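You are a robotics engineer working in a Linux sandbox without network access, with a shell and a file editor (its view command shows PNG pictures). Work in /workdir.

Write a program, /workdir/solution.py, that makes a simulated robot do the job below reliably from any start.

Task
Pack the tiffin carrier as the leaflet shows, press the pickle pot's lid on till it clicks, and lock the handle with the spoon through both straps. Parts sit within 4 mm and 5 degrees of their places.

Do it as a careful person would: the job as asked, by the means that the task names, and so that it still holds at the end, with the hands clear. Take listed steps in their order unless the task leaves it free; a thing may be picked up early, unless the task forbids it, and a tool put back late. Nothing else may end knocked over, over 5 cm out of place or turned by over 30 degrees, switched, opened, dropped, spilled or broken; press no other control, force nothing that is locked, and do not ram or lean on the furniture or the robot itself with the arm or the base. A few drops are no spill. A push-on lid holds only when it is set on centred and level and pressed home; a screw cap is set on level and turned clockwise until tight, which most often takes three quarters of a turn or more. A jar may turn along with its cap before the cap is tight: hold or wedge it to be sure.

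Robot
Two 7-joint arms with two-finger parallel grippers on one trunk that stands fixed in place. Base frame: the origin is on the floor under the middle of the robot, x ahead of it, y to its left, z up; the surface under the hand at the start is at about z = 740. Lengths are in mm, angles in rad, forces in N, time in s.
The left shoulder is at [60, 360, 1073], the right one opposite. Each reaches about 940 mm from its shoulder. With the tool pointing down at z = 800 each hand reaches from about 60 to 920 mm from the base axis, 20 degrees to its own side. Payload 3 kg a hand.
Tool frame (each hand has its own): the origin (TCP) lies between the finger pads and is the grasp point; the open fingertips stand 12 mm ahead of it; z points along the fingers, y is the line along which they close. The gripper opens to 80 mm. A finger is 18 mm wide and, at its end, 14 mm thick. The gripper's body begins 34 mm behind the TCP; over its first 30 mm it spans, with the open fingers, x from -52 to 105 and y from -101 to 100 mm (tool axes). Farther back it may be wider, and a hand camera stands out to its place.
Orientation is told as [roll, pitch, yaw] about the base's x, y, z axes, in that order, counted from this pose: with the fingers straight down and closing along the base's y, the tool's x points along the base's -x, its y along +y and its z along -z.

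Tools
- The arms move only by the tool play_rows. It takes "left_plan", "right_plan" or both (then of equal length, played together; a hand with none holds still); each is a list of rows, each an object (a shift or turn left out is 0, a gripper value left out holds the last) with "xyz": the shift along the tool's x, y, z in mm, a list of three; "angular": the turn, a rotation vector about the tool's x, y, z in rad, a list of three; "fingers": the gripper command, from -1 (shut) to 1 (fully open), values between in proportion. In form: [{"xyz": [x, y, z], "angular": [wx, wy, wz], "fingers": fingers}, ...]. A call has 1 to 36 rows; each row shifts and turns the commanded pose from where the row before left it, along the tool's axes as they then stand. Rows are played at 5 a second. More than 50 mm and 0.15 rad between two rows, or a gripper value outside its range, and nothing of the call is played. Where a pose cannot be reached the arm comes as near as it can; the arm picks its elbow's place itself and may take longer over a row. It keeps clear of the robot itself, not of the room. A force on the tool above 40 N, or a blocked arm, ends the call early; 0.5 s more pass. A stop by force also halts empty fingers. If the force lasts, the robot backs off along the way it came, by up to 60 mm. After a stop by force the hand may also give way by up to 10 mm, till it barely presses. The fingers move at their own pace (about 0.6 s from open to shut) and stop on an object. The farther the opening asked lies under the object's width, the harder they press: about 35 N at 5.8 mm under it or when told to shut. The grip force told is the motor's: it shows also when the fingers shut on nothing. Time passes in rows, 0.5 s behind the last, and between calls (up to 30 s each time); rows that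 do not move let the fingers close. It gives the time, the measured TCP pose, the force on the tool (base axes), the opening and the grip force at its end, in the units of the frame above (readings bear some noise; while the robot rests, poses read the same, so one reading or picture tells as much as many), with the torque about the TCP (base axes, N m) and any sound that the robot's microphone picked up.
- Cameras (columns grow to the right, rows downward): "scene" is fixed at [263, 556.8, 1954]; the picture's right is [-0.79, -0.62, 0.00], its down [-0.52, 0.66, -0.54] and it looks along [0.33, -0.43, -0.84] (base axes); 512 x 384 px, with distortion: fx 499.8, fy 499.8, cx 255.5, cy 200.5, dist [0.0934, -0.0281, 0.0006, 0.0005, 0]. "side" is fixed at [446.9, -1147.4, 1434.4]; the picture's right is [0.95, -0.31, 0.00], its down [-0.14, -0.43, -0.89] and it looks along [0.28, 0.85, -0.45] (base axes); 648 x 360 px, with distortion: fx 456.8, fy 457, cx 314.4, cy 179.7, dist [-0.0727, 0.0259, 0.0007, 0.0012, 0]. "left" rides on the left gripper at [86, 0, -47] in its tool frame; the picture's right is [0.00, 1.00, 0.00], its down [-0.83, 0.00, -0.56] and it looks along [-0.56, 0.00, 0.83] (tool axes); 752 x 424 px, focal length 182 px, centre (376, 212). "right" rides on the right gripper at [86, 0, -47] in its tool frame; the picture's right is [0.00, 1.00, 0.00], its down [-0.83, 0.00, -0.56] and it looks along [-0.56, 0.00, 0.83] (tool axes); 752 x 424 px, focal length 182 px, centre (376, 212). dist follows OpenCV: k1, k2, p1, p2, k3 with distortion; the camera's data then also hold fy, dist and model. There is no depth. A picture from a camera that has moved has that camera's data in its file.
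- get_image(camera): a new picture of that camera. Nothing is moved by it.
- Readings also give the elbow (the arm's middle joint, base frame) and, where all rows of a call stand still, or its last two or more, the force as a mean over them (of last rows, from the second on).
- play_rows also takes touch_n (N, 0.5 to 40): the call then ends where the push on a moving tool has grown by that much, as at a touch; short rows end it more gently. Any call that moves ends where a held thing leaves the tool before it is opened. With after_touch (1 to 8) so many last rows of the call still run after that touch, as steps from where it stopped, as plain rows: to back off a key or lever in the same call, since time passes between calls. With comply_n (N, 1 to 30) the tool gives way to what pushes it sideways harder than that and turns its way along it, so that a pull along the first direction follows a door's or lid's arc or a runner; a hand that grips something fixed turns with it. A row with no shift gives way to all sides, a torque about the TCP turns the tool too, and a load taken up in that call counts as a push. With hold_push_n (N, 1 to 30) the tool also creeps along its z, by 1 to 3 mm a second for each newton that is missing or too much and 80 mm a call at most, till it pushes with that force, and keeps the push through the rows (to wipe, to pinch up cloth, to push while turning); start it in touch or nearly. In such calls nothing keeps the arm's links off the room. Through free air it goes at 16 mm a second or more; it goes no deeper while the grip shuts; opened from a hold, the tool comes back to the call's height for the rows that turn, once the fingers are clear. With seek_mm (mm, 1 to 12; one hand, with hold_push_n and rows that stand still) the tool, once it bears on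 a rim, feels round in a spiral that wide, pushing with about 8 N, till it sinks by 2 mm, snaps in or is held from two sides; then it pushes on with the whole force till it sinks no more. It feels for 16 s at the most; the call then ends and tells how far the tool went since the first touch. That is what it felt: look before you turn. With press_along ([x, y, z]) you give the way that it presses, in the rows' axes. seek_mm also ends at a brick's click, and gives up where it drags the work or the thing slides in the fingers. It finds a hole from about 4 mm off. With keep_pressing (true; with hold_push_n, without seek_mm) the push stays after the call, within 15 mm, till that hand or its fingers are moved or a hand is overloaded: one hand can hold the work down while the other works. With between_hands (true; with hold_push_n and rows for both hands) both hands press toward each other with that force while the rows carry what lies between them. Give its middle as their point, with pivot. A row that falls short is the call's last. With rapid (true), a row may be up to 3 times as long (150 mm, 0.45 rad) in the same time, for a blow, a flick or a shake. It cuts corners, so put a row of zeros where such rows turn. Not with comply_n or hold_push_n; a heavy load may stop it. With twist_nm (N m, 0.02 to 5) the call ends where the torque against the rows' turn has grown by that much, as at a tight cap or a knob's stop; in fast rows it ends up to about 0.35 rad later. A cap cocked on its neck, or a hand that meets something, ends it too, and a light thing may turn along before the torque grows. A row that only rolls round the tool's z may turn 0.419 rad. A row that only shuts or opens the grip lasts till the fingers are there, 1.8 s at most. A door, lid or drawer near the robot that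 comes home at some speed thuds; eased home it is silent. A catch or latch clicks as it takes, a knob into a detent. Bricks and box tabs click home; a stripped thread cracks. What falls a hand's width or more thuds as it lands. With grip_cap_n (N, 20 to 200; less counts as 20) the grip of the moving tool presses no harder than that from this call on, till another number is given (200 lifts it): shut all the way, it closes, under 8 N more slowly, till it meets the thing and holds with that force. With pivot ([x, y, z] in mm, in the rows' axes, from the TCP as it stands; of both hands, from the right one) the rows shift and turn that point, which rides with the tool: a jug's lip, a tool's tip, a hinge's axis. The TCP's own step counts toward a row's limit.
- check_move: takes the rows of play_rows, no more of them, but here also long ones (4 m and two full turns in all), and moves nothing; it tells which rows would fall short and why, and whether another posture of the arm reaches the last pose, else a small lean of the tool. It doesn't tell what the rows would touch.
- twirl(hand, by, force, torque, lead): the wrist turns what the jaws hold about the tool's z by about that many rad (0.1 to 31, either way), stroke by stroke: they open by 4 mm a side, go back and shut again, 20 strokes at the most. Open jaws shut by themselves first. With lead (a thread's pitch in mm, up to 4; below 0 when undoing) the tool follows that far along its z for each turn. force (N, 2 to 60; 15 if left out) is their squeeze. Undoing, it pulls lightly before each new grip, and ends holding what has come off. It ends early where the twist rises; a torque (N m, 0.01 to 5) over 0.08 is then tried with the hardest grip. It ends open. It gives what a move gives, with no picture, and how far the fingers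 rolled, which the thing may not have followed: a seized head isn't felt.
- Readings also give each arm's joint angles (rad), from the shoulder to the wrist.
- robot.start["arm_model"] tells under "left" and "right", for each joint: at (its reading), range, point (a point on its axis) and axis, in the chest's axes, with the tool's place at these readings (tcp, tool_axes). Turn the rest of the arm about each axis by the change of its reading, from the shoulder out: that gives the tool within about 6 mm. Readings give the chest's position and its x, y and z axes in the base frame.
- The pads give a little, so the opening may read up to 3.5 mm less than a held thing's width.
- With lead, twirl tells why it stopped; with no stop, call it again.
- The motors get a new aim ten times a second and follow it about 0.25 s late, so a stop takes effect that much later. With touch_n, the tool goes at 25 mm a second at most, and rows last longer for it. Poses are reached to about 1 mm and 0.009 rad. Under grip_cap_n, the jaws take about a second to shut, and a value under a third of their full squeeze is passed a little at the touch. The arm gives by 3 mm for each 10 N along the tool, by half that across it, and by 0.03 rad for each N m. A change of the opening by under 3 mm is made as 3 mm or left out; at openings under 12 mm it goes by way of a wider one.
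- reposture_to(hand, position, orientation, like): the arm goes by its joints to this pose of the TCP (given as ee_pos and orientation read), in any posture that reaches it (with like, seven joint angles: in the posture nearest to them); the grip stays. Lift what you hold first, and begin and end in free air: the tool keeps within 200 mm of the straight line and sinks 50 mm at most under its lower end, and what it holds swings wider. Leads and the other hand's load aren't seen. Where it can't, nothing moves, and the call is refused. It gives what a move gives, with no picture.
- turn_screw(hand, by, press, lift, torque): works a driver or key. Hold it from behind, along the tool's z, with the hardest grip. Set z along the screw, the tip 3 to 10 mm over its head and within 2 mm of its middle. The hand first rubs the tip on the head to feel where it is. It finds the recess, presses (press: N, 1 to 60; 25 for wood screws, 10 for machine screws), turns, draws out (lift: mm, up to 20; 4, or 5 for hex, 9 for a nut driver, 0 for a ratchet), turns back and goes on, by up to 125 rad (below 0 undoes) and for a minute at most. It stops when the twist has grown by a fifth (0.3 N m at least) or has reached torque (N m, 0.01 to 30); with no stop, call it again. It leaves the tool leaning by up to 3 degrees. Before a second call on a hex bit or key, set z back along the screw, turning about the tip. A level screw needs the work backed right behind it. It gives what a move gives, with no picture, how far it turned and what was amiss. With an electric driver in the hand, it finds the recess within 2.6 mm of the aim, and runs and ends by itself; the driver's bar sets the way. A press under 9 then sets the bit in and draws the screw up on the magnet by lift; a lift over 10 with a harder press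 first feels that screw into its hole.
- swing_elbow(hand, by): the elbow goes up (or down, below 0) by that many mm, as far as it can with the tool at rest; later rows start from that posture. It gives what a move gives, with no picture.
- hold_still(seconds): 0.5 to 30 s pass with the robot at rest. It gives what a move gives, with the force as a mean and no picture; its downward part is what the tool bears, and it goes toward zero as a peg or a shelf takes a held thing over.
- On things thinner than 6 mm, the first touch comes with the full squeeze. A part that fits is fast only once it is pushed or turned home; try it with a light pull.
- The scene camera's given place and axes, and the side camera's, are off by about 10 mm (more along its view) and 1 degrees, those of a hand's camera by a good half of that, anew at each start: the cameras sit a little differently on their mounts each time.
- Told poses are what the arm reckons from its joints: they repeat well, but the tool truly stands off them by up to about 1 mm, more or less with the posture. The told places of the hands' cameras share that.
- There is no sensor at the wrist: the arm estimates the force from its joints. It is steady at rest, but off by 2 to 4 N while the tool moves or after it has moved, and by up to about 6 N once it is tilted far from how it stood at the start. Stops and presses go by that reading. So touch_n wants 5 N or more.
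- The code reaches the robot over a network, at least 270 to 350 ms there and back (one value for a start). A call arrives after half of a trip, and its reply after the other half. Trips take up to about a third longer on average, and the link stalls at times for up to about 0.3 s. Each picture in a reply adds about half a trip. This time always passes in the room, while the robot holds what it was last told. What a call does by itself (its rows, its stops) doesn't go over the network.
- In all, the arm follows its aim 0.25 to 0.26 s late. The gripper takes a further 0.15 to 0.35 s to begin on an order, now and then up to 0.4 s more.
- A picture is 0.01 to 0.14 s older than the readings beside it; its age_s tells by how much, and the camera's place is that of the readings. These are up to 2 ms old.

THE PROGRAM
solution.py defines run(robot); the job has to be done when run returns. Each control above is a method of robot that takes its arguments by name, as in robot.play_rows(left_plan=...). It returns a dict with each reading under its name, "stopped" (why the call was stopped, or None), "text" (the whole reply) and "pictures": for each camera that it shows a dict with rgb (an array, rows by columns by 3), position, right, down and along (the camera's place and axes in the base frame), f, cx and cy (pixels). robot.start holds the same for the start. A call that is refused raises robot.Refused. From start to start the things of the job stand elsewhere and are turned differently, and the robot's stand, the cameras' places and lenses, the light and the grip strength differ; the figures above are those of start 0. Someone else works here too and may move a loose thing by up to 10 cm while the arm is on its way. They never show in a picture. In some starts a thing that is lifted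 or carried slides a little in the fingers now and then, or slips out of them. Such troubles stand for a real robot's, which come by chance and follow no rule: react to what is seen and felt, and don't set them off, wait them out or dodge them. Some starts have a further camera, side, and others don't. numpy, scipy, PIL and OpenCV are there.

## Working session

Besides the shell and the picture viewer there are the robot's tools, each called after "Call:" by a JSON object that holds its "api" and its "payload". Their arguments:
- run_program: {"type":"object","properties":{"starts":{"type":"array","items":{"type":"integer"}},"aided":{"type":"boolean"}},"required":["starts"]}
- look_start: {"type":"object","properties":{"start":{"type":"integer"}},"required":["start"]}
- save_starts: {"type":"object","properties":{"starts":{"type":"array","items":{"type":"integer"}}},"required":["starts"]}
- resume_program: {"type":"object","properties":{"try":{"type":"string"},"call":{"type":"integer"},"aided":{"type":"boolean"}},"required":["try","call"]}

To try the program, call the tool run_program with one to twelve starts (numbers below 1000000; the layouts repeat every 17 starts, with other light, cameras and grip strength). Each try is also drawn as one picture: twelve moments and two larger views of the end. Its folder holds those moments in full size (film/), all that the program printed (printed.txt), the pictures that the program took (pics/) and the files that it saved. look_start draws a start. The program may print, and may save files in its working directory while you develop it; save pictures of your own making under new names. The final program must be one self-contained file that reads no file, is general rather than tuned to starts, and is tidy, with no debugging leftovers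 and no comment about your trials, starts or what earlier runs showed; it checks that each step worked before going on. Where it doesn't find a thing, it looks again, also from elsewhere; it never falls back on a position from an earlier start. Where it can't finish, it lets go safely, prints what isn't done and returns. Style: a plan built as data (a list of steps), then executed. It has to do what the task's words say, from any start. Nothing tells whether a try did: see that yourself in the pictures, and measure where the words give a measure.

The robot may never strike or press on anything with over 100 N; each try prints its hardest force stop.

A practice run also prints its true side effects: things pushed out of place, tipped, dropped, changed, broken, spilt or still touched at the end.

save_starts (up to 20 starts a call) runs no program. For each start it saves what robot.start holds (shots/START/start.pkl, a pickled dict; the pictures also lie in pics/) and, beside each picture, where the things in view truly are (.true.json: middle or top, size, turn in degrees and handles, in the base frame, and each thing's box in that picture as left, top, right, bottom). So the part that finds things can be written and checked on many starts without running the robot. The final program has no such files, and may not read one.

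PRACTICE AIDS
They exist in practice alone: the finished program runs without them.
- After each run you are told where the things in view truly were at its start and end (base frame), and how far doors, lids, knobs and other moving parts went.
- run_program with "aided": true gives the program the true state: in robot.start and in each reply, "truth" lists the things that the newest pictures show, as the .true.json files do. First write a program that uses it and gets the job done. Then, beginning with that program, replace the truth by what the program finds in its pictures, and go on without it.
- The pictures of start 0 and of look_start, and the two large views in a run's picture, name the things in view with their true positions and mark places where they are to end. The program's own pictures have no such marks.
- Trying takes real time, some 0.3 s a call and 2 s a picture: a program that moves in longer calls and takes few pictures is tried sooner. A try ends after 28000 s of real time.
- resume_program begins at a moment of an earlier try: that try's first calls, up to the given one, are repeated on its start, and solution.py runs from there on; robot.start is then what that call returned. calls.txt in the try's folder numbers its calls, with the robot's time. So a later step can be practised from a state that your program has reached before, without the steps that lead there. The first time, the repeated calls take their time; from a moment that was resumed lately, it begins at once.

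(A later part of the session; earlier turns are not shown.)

```bash
cd /workdir && ls -la . src dev && wc -l src/*.py && cat src/00_head.py src/10_geometry.py src/20_vision.py
```

```text
.:
total 92
drwxr-xr-x  9 agent agent  4096 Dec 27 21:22 .
drwxr-xr-x 22 root  root   4096 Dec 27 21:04 ..
drwxr-xr-x  2 agent agent  4096 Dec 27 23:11 dev
drwxr-xr-x  2 agent agent  4096 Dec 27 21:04 pics
drwxr-xr-x 25 agent agent  4096 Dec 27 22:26 runs
drwxr-xr-x 19 agent agent  4096 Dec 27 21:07 shots
-rw-r--r--  1 agent agent 54645 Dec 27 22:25 solution.py
drwxr-xr-x  2 agent agent  4096 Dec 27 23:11 src
drwxr-xr-x  3 agent agent  4096 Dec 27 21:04 start0
drwxr-xr-x  2 agent agent  4096 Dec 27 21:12 view

dev:
total 112
drwxr-xr-x 2 agent agent 4096 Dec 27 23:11 .
drwxr-xr-x 9 agent agent 4096 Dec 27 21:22 ..
-rw-r--r-- 1 agent agent 3259 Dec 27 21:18 ba.py
-rw-r--r-- 1 agent agent 2116 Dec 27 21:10 base.py
-rw-r--r-- 1 agent agent  474 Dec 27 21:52 build.py
-rw-r--r-- 1 agent agent  805 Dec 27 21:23 cal006.pkl
-rw-r--r-- 1 agent agent  973 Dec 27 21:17 chk.py
-rw-r--r-- 1 agent agent  642 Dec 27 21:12 crop.py
-rw-r--r-- 1 agent agent  813 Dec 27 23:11 det_test.py
-rw-r--r-- 1 agent agent 1023 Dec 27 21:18 fing.py
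-rw-r--r-- 1 agent agent  438 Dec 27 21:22 fing2.py
-rw-r--r-- 1 agent agent 2470 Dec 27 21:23 fing3.py
-rw-r--r-- 1 agent agent  863 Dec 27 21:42 fit_test.py
-rw-r--r-- 1 agent agent  811 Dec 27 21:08 lay.py
-rw-r--r-- 1 agent agent 1377 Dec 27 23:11 lib.py
-rw-r--r-- 1 agent agent 2533 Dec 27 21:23 m1.py
-rw-r--r-- 1 agent agent 3323 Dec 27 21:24 m2.py
-rw-r--r-- 1 agent agent 1425 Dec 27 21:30 m3.py
-rw-r--r-- 1 agent agent 2514 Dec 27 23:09 m4.py
-rw-r--r-- 1 agent agent 1790 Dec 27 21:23 meas.py
-rw-r--r-- 1 agent agent  589 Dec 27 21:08 mont.py
-rw-r--r-- 1 agent agent 1720 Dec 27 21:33 plan_test.py
-rw-r--r-- 1 agent agent 1567 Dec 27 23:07 show.py
-rw-r--r-- 1 agent agent  725 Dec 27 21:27 x1.py
-rw-r--r-- 1 agent agent 5724 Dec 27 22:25 x2.py
-rw-r--r-- 1 agent agent 2735 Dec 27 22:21 x3.py
-rw-r--r-- 1 agent agent 3912 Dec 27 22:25 x_common.py

src:
total 80
drwxr-xr-x 2 agent agent  4096 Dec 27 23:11 .
drwxr-xr-x 9 agent agent  4096 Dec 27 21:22 ..
-rw-r--r-- 1 agent agent   507 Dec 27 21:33 00_head.py
-rw-r--r-- 1 agent agent  2032 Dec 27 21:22 10_geometry.py
-rw-r--r-- 1 agent agent 11354 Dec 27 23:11 20_vision.py
-rw-r--r-- 1 agent agent  5035 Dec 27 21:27 25_calibration.py
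-rw-r--r-- 1 agent agent  6002 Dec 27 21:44 30_arm.py
-rw-r--r-- 1 agent agent  8873 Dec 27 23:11 40_parts.py
-rw-r--r-- 1 agent agent  6271 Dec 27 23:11 45_finding.py
-rw-r--r-- 1 agent agent 10703 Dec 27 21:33 50_planning.py
-rw-r--r-- 1 agent agent  1644 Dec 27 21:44 55_ways.py
   16 src/00_head.py
   87 src/10_geometry.py
  254 src/20_vision.py
  100 src/25_calibration.py
  154 src/30_arm.py
  202 src/40_parts.py
  129 src/45_finding.py
  221 src/50_planning.py
   37 src/55_ways.py
 1200 total
"""Pack a tiffin carrier with two arms.

The job is a list of steps (PLAN, at the end of the file).  Every step looks
for its part, takes it, measures how it lies in the fingers, sets it in its
place and looks at the result.  Lengths are in mm and angles in rad; a pose is
a 4 x 4 matrix in the robot's base frame.
"""
import copy
import itertools
from dataclasses import dataclass, field

import cv2
import numpy as np
from scipy.optimize import least_squares
from scipy.spatial.transform import Rotation

# ---------------------------------------------------------------- geometry

X, Y, Z = np.eye(3)
TOOL_DOWN = np.diag([-1.0, 1.0, -1.0])


def rad(degrees):
    return np.radians(degrees)


def wrap(angle, period=2 * np.pi):
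    return (angle + period / 2) % period - period / 2


def norm(v):
    return np.linalg.norm(v, axis=-1)


def unit(v):
    return v / np.maximum(norm(v), 1e-9)[..., None]


def heading(angle):
    """The level unit vector (or vectors) at this angle from the base's x."""
    angle = np.asarray(angle, float)
    return np.stack([np.cos(angle), np.sin(angle), np.zeros_like(angle)], -1)


def rotation(vector):
    return cv2.Rodrigues(np.asarray(vector, float))[0]


def rotation_vector(matrix):
    return Rotation.from_matrix(matrix[:3, :3]).as_rotvec()


def pose(position=(0, 0, 0), axes=np.eye(3)):
    result = np.eye(4)
    result[:3, :3] = axes
    result[:3, 3] = position
    return result


def upright(position, yaw=0.0):
    return pose(position, rotation(yaw * Z))


def tool_pose(position, yaw=0.0, lean=0.0):
    """Fingers down, camera facing along yaw; lean > 0 points the fingers that way too."""
    return pose(position, rotation(yaw * Z) @ rotation(-lean * Y) @ TOOL_DOWN)


def inverse(a):
    return pose(-a[:3, :3].T @ a[:3, 3], a[:3, :3].T)


def carry(a, points):
    return np.asarray(points, float) @ a[:3, :3].T + a[:3, 3]


def shifted(a, offset):
    return pose(a[:3, 3] + offset, a[:3, :3])


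def nudged(a, step):
    """Pose a after a small shift and turn (six numbers) in its own axes."""
    return a @ pose(step[:3], rotation(step[3:6]))


def yaw_of(a):
    return np.arctan2(a[1, 0], a[0, 0])


def tilt_of(a):
    return np.arccos(np.clip(a[2, 2], -1, 1))


def gap(a, b):
    """Distance and angle between two poses."""
    return norm(a[:3, 3] - b[:3, 3]), norm(rotation_vector(inverse(a) @ b))


def between(a, b, share):
    turn = rotation_vector(inverse(a) @ b)
    return pose(a[:3, 3] + share * (b[:3, 3] - a[:3, 3]), a[:3, :3] @ rotation(share * turn))


# ---------------------------------------------------------------- pictures

CAMERA_DIP = np.arctan2(0.5624, 0.8269)
NOMINAL_MOUNT = pose((86, 0, -47), np.array([
    [0, -np.cos(CAMERA_DIP), -np.sin(CAMERA_DIP)],
    [1, 0, 0],
    [0, -np.sin(CAMERA_DIP), np.cos(CAMERA_DIP)]]))


def sample(image, uv):
    """Interpolated values of an image at an array of pixel positions (n x m x 2)."""
    uv = np.nan_to_num(uv).astype(np.float32)
    return cv2.remap(image, uv[..., 0], uv[..., 1], cv2.INTER_CUBIC, borderMode=cv2.BORDER_REPLICATE)


class View:
    """A hand camera's picture, with the pose of the tool and of the camera."""

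    def __init__(self, picture, mount=NOMINAL_MOUNT, opening=80.0):
        axes = np.column_stack([picture["right"], picture["down"], picture["along"]])
        told = pose(picture["position"], Rotation.from_matrix(axes).as_matrix())
        self.tool = told @ inverse(NOMINAL_MOUNT)
        self.camera = self.tool @ mount
        self.opening = opening
        self.rgb = np.ascontiguousarray(picture["rgb"])
        self.focal = float(picture["f"])
        self.centre = np.array([picture["cx"], picture["cy"]], float) - 0.5
        self.layers = {}
        self.load = []

    @property
    def eye(self):
        return self.camera[:3, 3]

    def from_tool(self):
        """The same view in the tool's frame, for things that ride in the hand."""
        other = copy.copy(self)
        other.tool, other.camera = np.eye(4), inverse(self.tool) @ self.camera
        return other

    def layer(self, name):
        """The picture as grey, as colour, or as the strength of white, red or blue."""
        if name not in self.layers:
            rgb = self.rgb.astype(np.float32)
            red, green, blue = cv2.split(rgb)
            self.layers[name] = {"grey": lambda: (red + green + blue) / 3,
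                                 "colour": lambda: rgb,
                                 "white": lambda: rgb.min(2),
                                 "red": lambda: red - (green + blue) / 2,
                                 "blue": lambda: blue - (red + green) / 2}[name]()
        return self.layers[name]

    def project(self, points):
        local = carry(inverse(self.camera), points)
        depth = np.where(local[..., 2:] > 5, local[..., 2:], np.nan)
        return local[..., :2] / depth * self.focal + self.centre

    def rays(self, uv):
        """Directions, in the camera's axes, of pixel positions."""
        flat = (np.asarray(uv, float) - self.centre) / self.focal
        return np.concatenate([flat, np.ones_like(flat[..., :1])], -1)

    def inside(self, uv, margin=3):
        height, width = self.rgb.shape[:2]
        return ((uv[..., 0] > margin) & (uv[..., 0] < width - 1 - margin)
                & (uv[..., 1] > margin) & (uv[..., 1] < height - 1 - margin))

    def sees(self, points):
        uv = self.project(points)
        inside = self.inside(uv)
        pixel = np.where(inside[..., None], uv, 0).round().astype(int)
        return inside & (self.cover()[pixel[..., 1], pixel[..., 0]] == 0)

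    def past(self, load):
        """The same view with a load in the way: convex clouds of points in the tool's frame."""
        other = copy.copy(self)
        other.load = load
        return other

    def cover(self):
        """Mask of what the own hand and its load hide."""
        mask = np.zeros(self.rgb.shape[:2], np.uint8)
        for solid in hand_in_picture(self.opening) + self.load:
            uv = self.project(carry(self.tool, solid))
            uv = uv[np.isfinite(uv).all(1)]
            if len(uv) > 2:
                corners = cv2.convexHull(np.clip(uv, -3000, 3000).round().astype(np.int32))
                cv2.fillConvexPoly(mask, corners, 1)
        return cv2.dilate(mask, np.ones((5, 5), np.uint8))


def box_corners(xs, ys, zs):
    return np.array(list(itertools.product(xs, ys, zs)), float)


def drum(radius, low, high):
    """Points that span an upright cylinder."""
    ring = radius * heading(np.linspace(0, 2 * np.pi, 24, endpoint=False))
    return np.vstack([ring + low * Z, ring + high * Z])


def hand_in_picture(opening):
    """The convex parts of the hand that its own camera sees, in the tool's frame."""
    half = opening / 2
    parts = [box_corners((-22, 22), (-103, 103), (-60, -34))]
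    for side in (-1, 1):
        pad = box_corners((-9.5, 9.5), (half - 1, half + 15), (-6, 11))
        shank = np.vstack([box_corners((-11, 11), (half + 8, half + 17), (-5,)),
                           box_corners((-11, 11), (half + 12, half + 28), (-21, -36))])
        parts += [pad * (1, side, 1), shank * (1, side, 1)]
    return parts


@dataclass
class Edges:
    """Points on a thing's edges, in its own frame.

    along and outward are directions at each point.  contrast is +1 where the
    inner side is the brighter in the named layer, -1 where it is the darker and
    0 where either may be.
    """
    points: np.ndarray
    along: np.ndarray
    outward: np.ndarray
    contrast: int = 0
    layer: str = "colour"
    weight: float = 1.0

    def only(self, chosen):
        return Edges(self.points[chosen], self.along[chosen], self.outward[chosen],
                     self.contrast, self.layer, self.weight)

    def at(self, place):
        axes = place[:3, :3].T
        return Edges(carry(place, self.points), self.along @ axes, self.outward @ axes,
                     self.contrast, self.layer, self.weight)


def merged(outline):
    """The same edges in as few groups as their looks allow."""
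    groups = {}
    for edges in outline:
        groups.setdefault((edges.contrast, edges.layer, edges.weight), []).append(edges)
    return [Edges(*(np.vstack([getattr(edges, name) for edges in group]) for name in ("points", "along", "outward")),
                  *look) for look, group in groups.items()]


def line(start, end, outward, spacing=2.0, count=None, **look):
    start, end = np.asarray(start, float), np.asarray(end, float)
    count = count or max(2, round(norm(end - start) / spacing) + 1)
    points = np.linspace(start, end, count)
    return Edges(points, np.tile(unit(end - start), (count, 1)),
                 np.tile(np.asarray(outward, float), (count, 1)), **look)


def circle(radius, height, count=90, **look):
    angles = np.linspace(0, 2 * np.pi, count, endpoint=False)
    return Edges(radius * heading(angles) + height * Z, heading(angles + np.pi / 2), heading(angles), **look)


def edge_profiles(view, edges, reach, cover=None):
    """Strength of the picture's edges across the model's edges (given in the base frame).

    Returns the indices of the points in sight, their pixels and normals, the
    offsets searched and the strength at each of them.
    """
    uv = view.project(edges.points)
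    tangent = unit(view.project(edges.points + 0.3 * edges.along) - uv)
    normal = tangent[:, ::-1] * (1, -1)
    normal *= np.sign(np.sum(normal * (view.project(edges.points + 0.3 * edges.outward) - uv), 1))[:, None]
    seen = np.flatnonzero(view.inside(uv) & np.isfinite(normal).all(1))
    if cover is not None:
        pixel = uv[seen].round().astype(int)
        seen = seen[cover[pixel[:, 1], pixel[:, 0]] == 0]
    uv, tangent, normal = uv[seen], tangent[seen], normal[seen]
    offsets = np.arange(-reach - 1, reach + 1.01, 0.5)
    if not len(seen):
        return seen, uv, normal, offsets[1:-1], np.zeros((0, len(offsets) - 2))
    track = uv[:, None] + offsets[None, :, None] * normal[:, None]
    image = view.layer(edges.layer)
    profile = sum(sample(image, track + k * tangent[:, None]) for k in (-1, 0, 1)) / 3
    slope = profile[:, :-2] - profile[:, 2:]
    if slope.ndim == 3:
        strength = norm(slope) / np.sqrt(3)
    else:
        strength = slope * edges.contrast if edges.contrast else np.abs(slope)
    return seen, uv, normal, offsets[1:-1], strength


def find_edges(view, edges, reach, cover=None, faint=2.5):
    """For each model point in sight, the picture's edge near it.

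    Returns indices, the edge's pixels, the normals there and a trust from 0 to 1.
    """
    seen, uv, normal, offsets, strength = edge_profiles(view, edges, reach, cover)
    middle = strength[:, 1:-1]
    peak = (middle >= strength[:, :-2]) & (middle > strength[:, 2:]) & (middle > faint)
    merit = np.sqrt(np.where(peak, middle, 0)) * np.exp(-0.5 * (offsets[1:-1] / reach) ** 2)
    rows, best = np.arange(len(seen)), merit.argmax(1) + 1
    before, top, after = (strength[rows, best + k] for k in (-1, 0, 1))
    shift = offsets[best] + 0.25 * (before - after) / np.minimum(before - 2 * top + after, -1e-6)
    found = peak[rows, best - 1]
    trust = np.where(found, top / (np.abs(top) + 8), 0)
    return seen, uv + np.where(found, shift, 0)[:, None] * normal, normal, trust


@dataclass
class Fit:
    """A fitted pose, the share of the model's visible edges that the pictures confirm, and their number."""
    place: np.ndarray
    share: float
    count: int


def fit_pose(outline, views, guess, play, reaches=(6, 3, 1.5, 1.5)):
    """Refine a thing's pose till its edges lie on those in the pictures.

    outline(eye) gives the thing's edges as seen from a point of its own frame.
    play is how far the pose may be off the guess: three shifts and three turns
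    in the thing's axes, 0 for what is known.
    """
    free = np.flatnonzero(play)
    stiffness = np.diag(1 / np.square(np.asarray(play, float)[free]))
    covers = [view.cover() for view in views]
    place, misses, trusts, weights = guess, np.zeros(0), np.zeros(0), np.zeros(0)
    for reach in reaches:
        hits = []
        for number, (view, cover) in enumerate(zip(views, covers)):
            for edges in merged(outline(carry(inverse(place), view.eye))):
                seen, uv, normal, trust = find_edges(view, edges.at(place), reach, cover)
                hits.append((np.full(len(seen), number), edges.points[seen], view.rays(uv)[:, :2],
                             normal * view.focal, trust, np.full(len(seen), edges.weight)))
        numbers, points, aims, normals, trusts, weights = (np.concatenate(column) for column in zip(*hits))
        if len(points) < 8:
            return Fit(guess, 0.0, 0)
        for _ in range(5):
            to_camera = np.array([inverse(view.camera) @ place for view in views])[numbers]
            local = np.einsum("nij,nj->ni", to_camera[:, :3, :3], points) + to_camera[:, :3, 3]
            flat = local[:, :2] / local[:, 2:]
            misses = np.sum((flat - aims) * normals, 1)
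            slope = np.column_stack([normals, -np.sum(normals * flat, 1)]) / local[:, 2:]
            slope = np.einsum("ni,nij->nj", slope, to_camera[:, :3, :3])
            slope = np.hstack([slope, np.cross(points, slope)])[:, free]
            say = weights * trusts ** 2 / (1 + (misses / (0.3 * reach)) ** 2)
            off_guess = inverse(guess) @ place
            off_guess = np.r_[off_guess[:3, 3], rotation_vector(off_guess)][free]
            step = np.zeros(6)
            step[free] = -np.linalg.solve(slope.T @ (slope * say[:, None]) + stiffness,
                                          slope.T @ (say * misses) + stiffness @ off_guess)
            place = nudged(place, step)
    confirmed = (trusts > 0.35) & (np.abs(misses) < 0.8)
    return Fit(place, float(np.sum(weights * confirmed) / weights.sum()), int(confirmed.sum()))
```

```bash
cd /workdir && cat src/25_calibration.py src/30_arm.py src/40_parts.py
```

```text
# ---------------------------------------------------------------- hand cameras

def finger_edges(opening):
    """Edges of the fingers' bright side faces, in the tool's frame."""
    white = dict(contrast=1, layer="grey", spacing=1.0)
    result = []
    for side in (-1, 1):
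        def at(x, y, z):
            return x, side * (opening / 2 + y), z
        result += [line(at(9, 9.42, -3), at(9, 9.42, 8.5), -side * Y, **white),
                   line(at(9, 14.51, -3), at(9, 14.51, 8.5), side * Y, **white),
                   line(at(9, 10.8, 10.43), at(9, 13, 10.43), Z, weight=2, **white),
                   line(at(10.5, 15.64, -7), at(10.5, 24.27, -20), side * Y, **white),
                   line(at(10.5, 25.5, -23), at(10.5, 25.5, -28), side * Y, **white),
                   line(at(10.5, 15, -30.14), at(10.5, 25, -30.14), -Z, **white)]
    return result


def features(view):
    grey = cv2.createCLAHE(2.0, (6, 4)).apply(cv2.cvtColor(view.rgb, cv2.COLOR_RGB2GRAY))
    free = 255 - 255 * cv2.dilate(view.cover(), np.ones((45, 45), np.uint8))
    sift = cv2.SIFT_create(2500, contrastThreshold=0.02, enable_precise_upscale=True)
    marks, looks = sift.detectAndCompute(grey, free)
    if looks is None:
        return np.zeros((0, 2)), np.zeros(0), np.zeros((0, 128), np.float32)
    return (np.array([mark.pt for mark in marks]), np.array([mark.size for mark in marks]),
            np.sqrt(looks / looks.sum(1, keepdims=True)))


def matched_rays(views):
    """Pairs of rays to one spot of the room: view numbers, both rays and a weight."""
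    found = [features(view) for view in views]
    pairs = []
    for i, j in itertools.combinations(range(len(views)), 2):
        (uv_i, size_i, look_i), (uv_j, size_j, look_j) = found[i], found[j]
        if norm(views[i].eye - views[j].eye) < 40 or min(len(uv_i), len(uv_j)) < 2:
            continue
        alike = look_i @ look_j.T
        rows, partner = np.arange(len(uv_i)), alike.argmax(1)
        mutual = alike.argmax(0)[partner] == rows
        second, first = np.sort(np.partition(alike, -2, axis=1)[:, -2:], axis=1).T
        ray_i, ray_j = views[i].rays(uv_i), views[j].rays(uv_j[partner])
        off_plane = np.sum(np.cross(unit(views[j].eye - views[i].eye), unit(ray_i) @ views[i].camera[:3, :3].T)
                           * (unit(ray_j) @ views[j].camera[:3, :3].T), 1)
        good = mutual & (1 - first < 0.64 * (1 - second)) & (np.abs(off_plane) < 0.06)
        weight = 1 / np.maximum(1, np.maximum(size_i, size_j[partner]) / 3)
        pairs.append(np.column_stack([rows * 0 + i, rows * 0 + j, ray_i, ray_j, weight])[good])
    return np.vstack(pairs) if pairs else np.zeros((0, 9))


def ray_misses(views, pairs, mount):
    """By how many pixels matched rays miss each other with the camera on this mount."""
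    cameras = np.array([view.tool @ mount for view in views])
    one, other = cameras[pairs[:, 0].astype(int)], cameras[pairs[:, 1].astype(int)]
    a = np.einsum("nij,nj->ni", one[:, :3, :3], pairs[:, 2:5])
    b = np.einsum("nij,nj->ni", other[:, :3, :3], pairs[:, 5:8])
    base = other[:, :3, 3] - one[:, :3, 3]
    slope_a = np.einsum("nji,nj->ni", one[:, :3, :2], np.cross(b, base))
    slope_b = np.einsum("nji,nj->ni", other[:, :3, :2], np.cross(base, a))
    miss = np.sum(np.cross(base, a) * b, 1) / np.hypot(norm(slope_a), norm(slope_b))
    return miss * views[0].focal * pairs[:, 8]


def calibrate_mount(views):
    """Where the camera really sits on the hand, from views of the room and of the own fingers.

    Returns the mount and the matched rays; the mount is None if the views disagree.
    """
    pairs = matched_rays(views)
    if len(pairs) < 60:
        return None, pairs
    scale = np.array([1, 1, 1, 0.01, 0.01, 0.01])

    def mount(x):
        return nudged(NOMINAL_MOUNT, x * scale)

    def finger_misses(x, points, pixels, normals, weights):
        local = carry(inverse(mount(x)), points)
        uv = local[:, :2] / local[:, 2:] * views[0].focal + views[0].centre
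        return weights * np.sum((uv - pixels) * normals, 1)

    x = np.zeros(6)
    for slack in (3, 1, 0.3):
        x = least_squares(lambda x: ray_misses(views, pairs, mount(x)), x, loss="cauchy", f_scale=slack).x
    for reach in (5, 3, 1.5):
        hits = []
        for view in views:
            view.camera = view.tool @ mount(x)
            for edges in finger_edges(view.opening):
                seen, uv, normal, trust = find_edges(view, edges.at(view.tool), reach, faint=12)
                hits.append((edges.points[seen], uv, normal, 0.4 * edges.weight * trust))
        hits = [np.concatenate(column) for column in zip(*hits)]
        x = least_squares(lambda x: np.r_[ray_misses(views, pairs, mount(x)), finger_misses(x, *hits)],
                          x, loss="cauchy", f_scale=0.15 * reach).x
    for view in views:
        view.camera = view.tool @ mount(x)
    agreed = np.mean(np.abs(ray_misses(views, pairs, mount(x))) < 1) > 0.4
    return (mount(x) if agreed and norm(x[:3]) < 35 else None), pairs


# ---------------------------------------------------------------- arms

WRIST_BACK, WRIST_OFFSET, ARM_LENGTH = 207.0, 88.0, 719.0
WRIST_RANGE = (-3.648, 2.077)
FINGERTIP = 10.5


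class Trouble(Exception):
    """A step did not go as it should have."""


@dataclass
class Pace:
    """The longest shift and turn of one row."""
    shift: float
    turn: float


BRISK, STEADY, SLOW, CREEP = Pace(45, 0.135), Pace(26, 0.09), Pace(6, 0.03), Pace(1.2, 0.01)


def in_rows(start, end):
    """The way to a pose in as few rows as the robot takes."""
    distance, angle = gap(start, end)
    count = int(max(distance / 49.5, angle / 0.148)) + 1
    return [between(start, end, (k + 1) / count) for k in range(count)]


def tool_yaw(tools):
    return np.arctan2(-tools[..., 0, 1], tools[..., 1, 1])


class Arm:
    """One arm with its gripper and its camera."""

    def __init__(self, robot, name):
        self.robot, self.name = robot, name
        self.side = 1 if name == "left" else -1
        start = self.reading = robot.start
        self.shoulder = np.add(start["chest position"],
                               np.dot(start["arm_model"][name]["point"][0], start["chest axes"]))
        self.mount = NOMINAL_MOUNT
        self.aim = self.tool
        self.sounds = ""

    # What the arm can do.

    def wrist(self, tools):
        """Where the wrist stands, as near to the shoulder as may be, for tool poses."""
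        axis = tools[..., :3, 2]
        flange = tools[..., :3, 3] - WRIST_BACK * axis
        away = flange - self.shoulder
        return flange - WRIST_OFFSET * unit(away - axis * np.sum(away * axis, -1, keepdims=True))

    def spare_reach(self, tools):
        return ARM_LENGTH - norm(self.wrist(tools) - self.shoulder)

    def wrist_turn(self, tools):
        """The last joint's angle for tool poses, and how far that is from its limits."""
        axis = tools[..., :3, 2]
        outward = tools[..., :3, 3] - WRIST_BACK * axis - self.wrist(tools)
        turn = self.side * np.arctan2(-np.sum(outward * tools[..., :3, 1], -1),
                                      -np.sum(outward * tools[..., :3, 0], -1))
        middle, half = np.mean(WRIST_RANGE), np.ptp(WRIST_RANGE) / 2
        off_middle = wrap(turn - middle)
        return middle + off_middle, half - np.abs(off_middle)

    def swing(self, start, end):
        """The turn about the vertical from one tool pose to another that the last joint allows."""
        def yaw(tool):
            away = tool[:3, 3] - self.shoulder
            return np.arctan2(away[1], away[0]) + self.side * self.wrist_turn(tool)[0]
        rough = yaw(end) - yaw(start)
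        return rough + wrap(tool_yaw(end) - tool_yaw(start) - rough)

    def leg(self, start, end, pace):
        """Poses, one for each row, that lead straight from start to end, easing in and out."""
        swing = self.swing(start, end)
        if gap(start, end)[1] < 0.3 and abs(swing) > np.pi:
            swing = wrap(swing)
        unswung = pose(end[:3, 3], rotation(-swing * Z) @ end[:3, :3])
        distance, lean = gap(start, unswung)
        rows = max(distance / pace.shift, (abs(swing) + lean) / pace.turn)
        count = int(np.ceil(rows)) + 1 if rows > 1 else 1
        steps = np.ones(count)
        if count > 2:
            steps[[0, -1]] = 0.5
        poses = []
        for share in np.cumsum(steps) / steps.sum():
            at = between(start, unswung, share)
            poses.append(pose(at[:3, 3], rotation(share * swing * Z) @ at[:3, :3]))
        return poses

    # What the arm tells.

    @property
    def tool(self):
        axes = Rotation.from_euler("xyz", self.reading[self.name + "_orientation"]).as_matrix()
        return pose(self.reading[self.name + "_ee_pos"], axes @ TOOL_DOWN)

    @property
    def opening(self):
        return self.reading[self.name + "_opening"]

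    @property
    def force(self):
        return np.array(self.reading[self.name + "_wrist_force"], float)

    def look(self):
        """A new view.  Its camera's place tells the tool's pose best, so moves go on from that."""
        picture = self.robot.get_image(camera=self.name)["pictures"][self.name]
        view = View(picture, self.mount, self.opening)
        self.aim = view.tool
        return view

    # What the arm does.

    def play(self, poses, opening=None, **options):
        """Go through these poses, one a row.  Returns why the arm stopped early, or None."""
        poses = [step for a, b in zip([self.aim] + poses, poses) for step in in_rows(a, b)]
        for first in range(0, len(poses), 36):
            rows = []
            for target in poses[first:first + 36]:
                step = inverse(self.aim) @ target
                rows.append({"xyz": step[:3, 3].tolist(), "angular": rotation_vector(step).tolist()})
                self.aim = target
            if opening is not None and first == 0:
                rows[0]["fingers"] = float(np.clip(opening / 40 - 1, -1, 1))
            try:
                self.reading = self.robot.play_rows(**{self.name + "_plan": rows}, **options)
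            except self.robot.Refused as refusal:
                self.aim = self.tool
                raise Trouble(f"the {self.name} arm refused a move: {refusal}") from None
            distance, angle = gap(self.aim, self.tool)
            if self.reading["stopped"] or distance > 12 or angle > 0.06:
                self.aim = self.tool
                return self.reading["stopped"] or "fell short"
        return None

    def move(self, *targets, pace=BRISK, **options):
        poses = []
        for target in targets:
            poses += self.leg(poses[-1] if poses else self.aim, target, pace)
        return self.play(poses, **options)

    def set_opening(self, opening, **options):
        self.play([self.aim], opening, **options)
        for _ in range(4):
            before = self.opening
            self.play([self.aim] * 2)
            if abs(self.opening - before) < 0.3:
                break


# ---------------------------------------------------------------- the parts
# A part's own frame has its origin under its middle and z up.  The frame's
# straps, the handle's plate and the spoon's stem lie along x.

TIN_RADIUS, TIN_HEIGHT = 57.5, 52.0
STRAP_AT, STRAP_TOP = 60.6, 194.7
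SLOT_LOW, SLOT_HIGH = 174.0, 181.5
BOWL_AT, SPOON_TIP = 78.0, -100.0
STEEL, HOLLOW = dict(contrast=1, layer="white"), dict(contrast=-1, layer="white")
RED, BLUE = dict(contrast=1, layer="red"), dict(contrast=1, layer="blue")


def facing(edges, eye, low=-1.0, high=1.0):
    """The part of a circle whose outward side is turned so far toward the eye."""
    toward = np.sum(edges.outward * unit((eye - edges.points) * (1, 1, 0)), 1)
    return edges.only((toward >= low) & (toward <= high))


def rod_outline(start, end, radius, eye, **look):
    start, end = np.asarray(start, float), np.asarray(end, float)
    axis = unit(end - start)
    to_eye = eye - start - axis * np.dot(eye - start, axis)
    near = min(radius / max(norm(to_eye), 1e-6), 0.99)
    across = np.cross(axis, unit(to_eye)) * np.sqrt(1 - near ** 2)
    sides = [near * unit(to_eye) + sign * across for sign in (-1, 1)]
    return [line(start + radius * side, end + radius * side, side, **look) for side in sides]


def not_behind(edges, eye, inside):
    """The points whose line of sight doesn't pass through the space that inside() tells."""
    depth = np.arange(3.0, 150.0, 3.0)[None, :, None]
    sight = edges.points[:, None] + depth * unit(eye - edges.points)[:, None]
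    return edges.only(~inside(sight).any(1))


def in_drum(radius, low, high):
    return lambda p: (norm(p[..., :2]) < radius) & (p[..., 2] > low) & (p[..., 2] < high)


def tin_outline(eye):
    return [circle(TIN_RADIUS, 50.9, **STEEL), circle(54.7, 50.5, **HOLLOW)]


def lid_outline(eye):
    rim = not_behind(circle(TIN_RADIUS, 8.3, **STEEL), eye, in_drum(15, 10, 29))
    return [rim, facing(circle(13.6, 26.8, 40, **HOLLOW), eye, high=-0.1)]


def pot_outline(eye):
    return [facing(circle(19.7, 27.4, 60, **STEEL), eye, high=-0.3), circle(17.7, 27.4, 60, **HOLLOW),
            facing(circle(22.2, 1.2, 60, weight=0.5, **STEEL), eye, low=0.3)]


def pot_lid_outline(eye):
    return [facing(circle(23.6, 10.8, 72, **BLUE), eye, high=0.0), facing(circle(23.5, 0, 72, **BLUE), eye, low=0.15)]


def handle_outline(eye):
    top, edges = 3.4, []
    for sign in (-1, 1):
        edges += [line((-69, sign * 19, top), (69, sign * 19, top), sign * Y, 3, **STEEL),
                  line((sign * 71, -17, top), (sign * 71, 17, top), sign * X, **STEEL)]
        if sign * eye[0] > 57.3:
            edges.append(line((sign * 64, -11, top), (sign * 64, 11, top), -sign * X, **STEEL))
        if sign * eye[0] < 64:
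            edges.append(line((sign * 57.3, -11, top), (sign * 57.3, 11, top), sign * X, **STEEL))

    def in_grip(p):
        return (np.abs(p[..., 0]) < 46) & (np.hypot(p[..., 1], p[..., 2] - 42) < 10)

    return ([not_behind(part, eye, in_grip) for part in edges]
            + rod_outline((-39, 0, 42), (39, 0, 42), 7.8, eye, **RED))


def spoon_outline(eye):
    """The spoon's origin lies on the upper face of its stem."""
    angles = np.linspace(-2.6, 2.6, 44)
    bowl = Edges((22.1, 15, 0) * heading(angles) + (BOWL_AT, 0, 0.4),
                 unit((22.1, 15, 0) * heading(angles + np.pi / 2)), heading(angles), **STEEL)
    edges = [bowl, line((SPOON_TIP, -1, 0), (SPOON_TIP, 1, 0), -X, 1, weight=2, **STEEL)]
    for sign in (-1, 1):
        edges += [line((-88, sign * 5, 0), (53, sign * 5, 0), sign * Y, 3, **STEEL),
                  line((-99, sign * 2, 0), (-91, sign * 4.7, 0), sign * Y, 1.5, **STEEL)]
    return edges


def strap_outline(eye, sign, low):
    """One strap from this height up.  Its flanks mirror the room, but its narrow top faces are bright."""
    corners = [(-11.8, low), (-11.8, 185), (-4.5, STRAP_TOP), (4.5, STRAP_TOP), (11.8, 185), (11.8, low)]
    front = 1.5 * np.sign(eye[0] - sign * STRAP_AT)
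    edges = []
    for a, b in zip(corners, corners[1:]):
        a, b = np.array([sign * STRAP_AT, *a]), np.array([sign * STRAP_AT, *b])
        along = unit(b - a)
        outward = np.cross(X, along)
        turned_to_eye = np.dot(outward, unit(eye - a))
        if outward[2] > 0.1 and turned_to_eye > 0.2:
            edges += [line(a + along + x * X, b - along + x * X, x * X, count=7, weight=2, **STEEL)
                      for x in (-1.5, 1.5)]
        else:
            face = -front if turned_to_eye > 0 else front
            edges.append(line(a + along + face * X, b - along + face * X, outward + face * X / 3,
                              6 if norm(b - a) > 30 else 2, weight=0.6))
    return edges


def frame_outline(eye, filled=0.0, low=14.0):
    """Edges of the frame, filled with tins up to a height; the straps from low upward."""
    base = facing(circle(62.0, 4.0, 120, **STEEL), eye, low=0.05 if filled else -1)
    edges = [base.only(np.abs(base.points[:, 1]) > 14)] + strap_outline(eye, -1, low) + strap_outline(eye, 1, low)
    return [not_behind(part, eye, in_drum(TIN_RADIUS + 0.5, 8, filled)) for part in edges] if filled else edges


@dataclass
class Solid:
    """A column with a rounded, oblong footprint.  slope cuts it off along a plane that rises toward its y."""
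    place: np.ndarray
    half: tuple
    rounding: float
    top: float
    slope: float = 0.0

    def at(self, place):
        return Solid(place @ self.place, self.half, self.rounding, self.top, self.slope)

    def distance(self, points):
        local = carry(inverse(self.place), points)
        beside = np.abs(local[..., :2]) - self.half
        beside = norm(np.maximum(beside, 0)) + np.minimum(beside.max(-1), 0) - self.rounding
        above = local[..., 2] - self.top
        distance = np.hypot(np.maximum(beside, 0), np.maximum(above, 0)) + np.minimum(np.maximum(beside, above), 0)
        if self.slope:
            distance = np.maximum(distance, local[..., 2] * np.cos(self.slope)
                                  - (local[..., 1] + self.half[1]) * np.sin(self.slope))
        return distance

    def underside(self):
        """Points spread over the footprint."""
        reach = np.add(self.half, self.rounding)
        grid = box_corners(*(np.linspace(-r, r, int(r / 9) + 2) for r in reach), (0,))
        over = np.maximum(np.abs(grid[:, :2]) - self.half, 0)
        grid[:, :2] -= np.sign(grid[:, :2]) * unit(over) * np.maximum(norm(over) - self.rounding, 0)[:, None]
        return carry(self.place, grid)


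def column(radius, top, half=(0, 0), at=(0, 0, 0)):
    return Solid(pose(at), half, radius, top)


@dataclass
class Hold:
    """A way to hold a part: the tool's pose in the part's frame and what speaks against it."""
    grip: np.ndarray
    cost: float = 0.0


def holds(point, yaws, leans, best_lean=0):
    return [Hold(tool_pose(point, rad(yaw), rad(lean)), 0.7 * ((lean - best_lean) / 15) ** 2)
            for yaw in yaws for lean in leans]


@dataclass
class Part:
    name: str
    outline: callable
    solids: list
    holds: list
    width: float            # between the fingers
    gape: float             # opening of the fingers round it
    turns: int              # in how many turns about z it looks the same
    seat: np.ndarray = None     # its place in the frame
    lies_at: float = 0.0        # height of its origin over the table
    hue: float = None           # of the food in it, in degrees


ROUND = 36
LEANS = (0, 12, -12, 24, -24, 36, -36)


def tin(name, seat, hue):
    return Part(name, tin_outline, [column(TIN_RADIUS, TIN_HEIGHT)], holds((0, 56, 46), (0, 180), LEANS),
                2, 26, ROUND, pose(seat * Z), hue=hue)


FRAME = Part("frame", frame_outline,
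             [column(62, 10)] + [column(0, STRAP_TOP, (1.5, 12), (x, 0, 0)) for x in (-STRAP_AT, STRAP_AT)],
             holds((STRAP_AT, 0, 175), (90, -90), LEANS), 3, 30, 2)
RICE, CURRY, SALAD = tin("rice tin", 4, 42), tin("curry tin", 50, 12), tin("salad tin", 96, 85)
POT = Part("pickle pot", pot_outline, [column(22, 28)], holds((0, 0, 31), (0,), LEANS),
           40, 52, ROUND, pose(106 * Z))
POT_LID = Part("pot lid", pot_lid_outline, [column(24, 11)], holds((0, 0, 12.5), (0,), LEANS),
               48, 60, ROUND, pose(126.5 * Z))
LID = Part("tiffin lid", lid_outline, [column(TIN_RADIUS, 12), column(14, 28)], holds((0, 0, 25), (0,), LEANS),
           27, 46, ROUND, pose(142 * Z))
HANDLE = Part("handle", handle_outline, [column(0, 4, (71, 19)), column(8, 50, (36, 9))],
              holds((0, 0, 43), (0,), LEANS), 16, 36, 2, pose(170 * Z))
SPOON = Part("spoon", spoon_outline, [column(5, 1, (95, 0)), column(15, 1, (7, 0), (BOWL_AT, 0, 0))],
             holds((BOWL_AT, 0, 0), (180,), (15, 22), 15), 30, 46, 1, pose((12, 0, 177)), 20.5)
TINS = [RICE, CURRY, SALAD]
CONTENTS = TINS + [POT, POT_LID, LID, HANDLE, SPOON]
```

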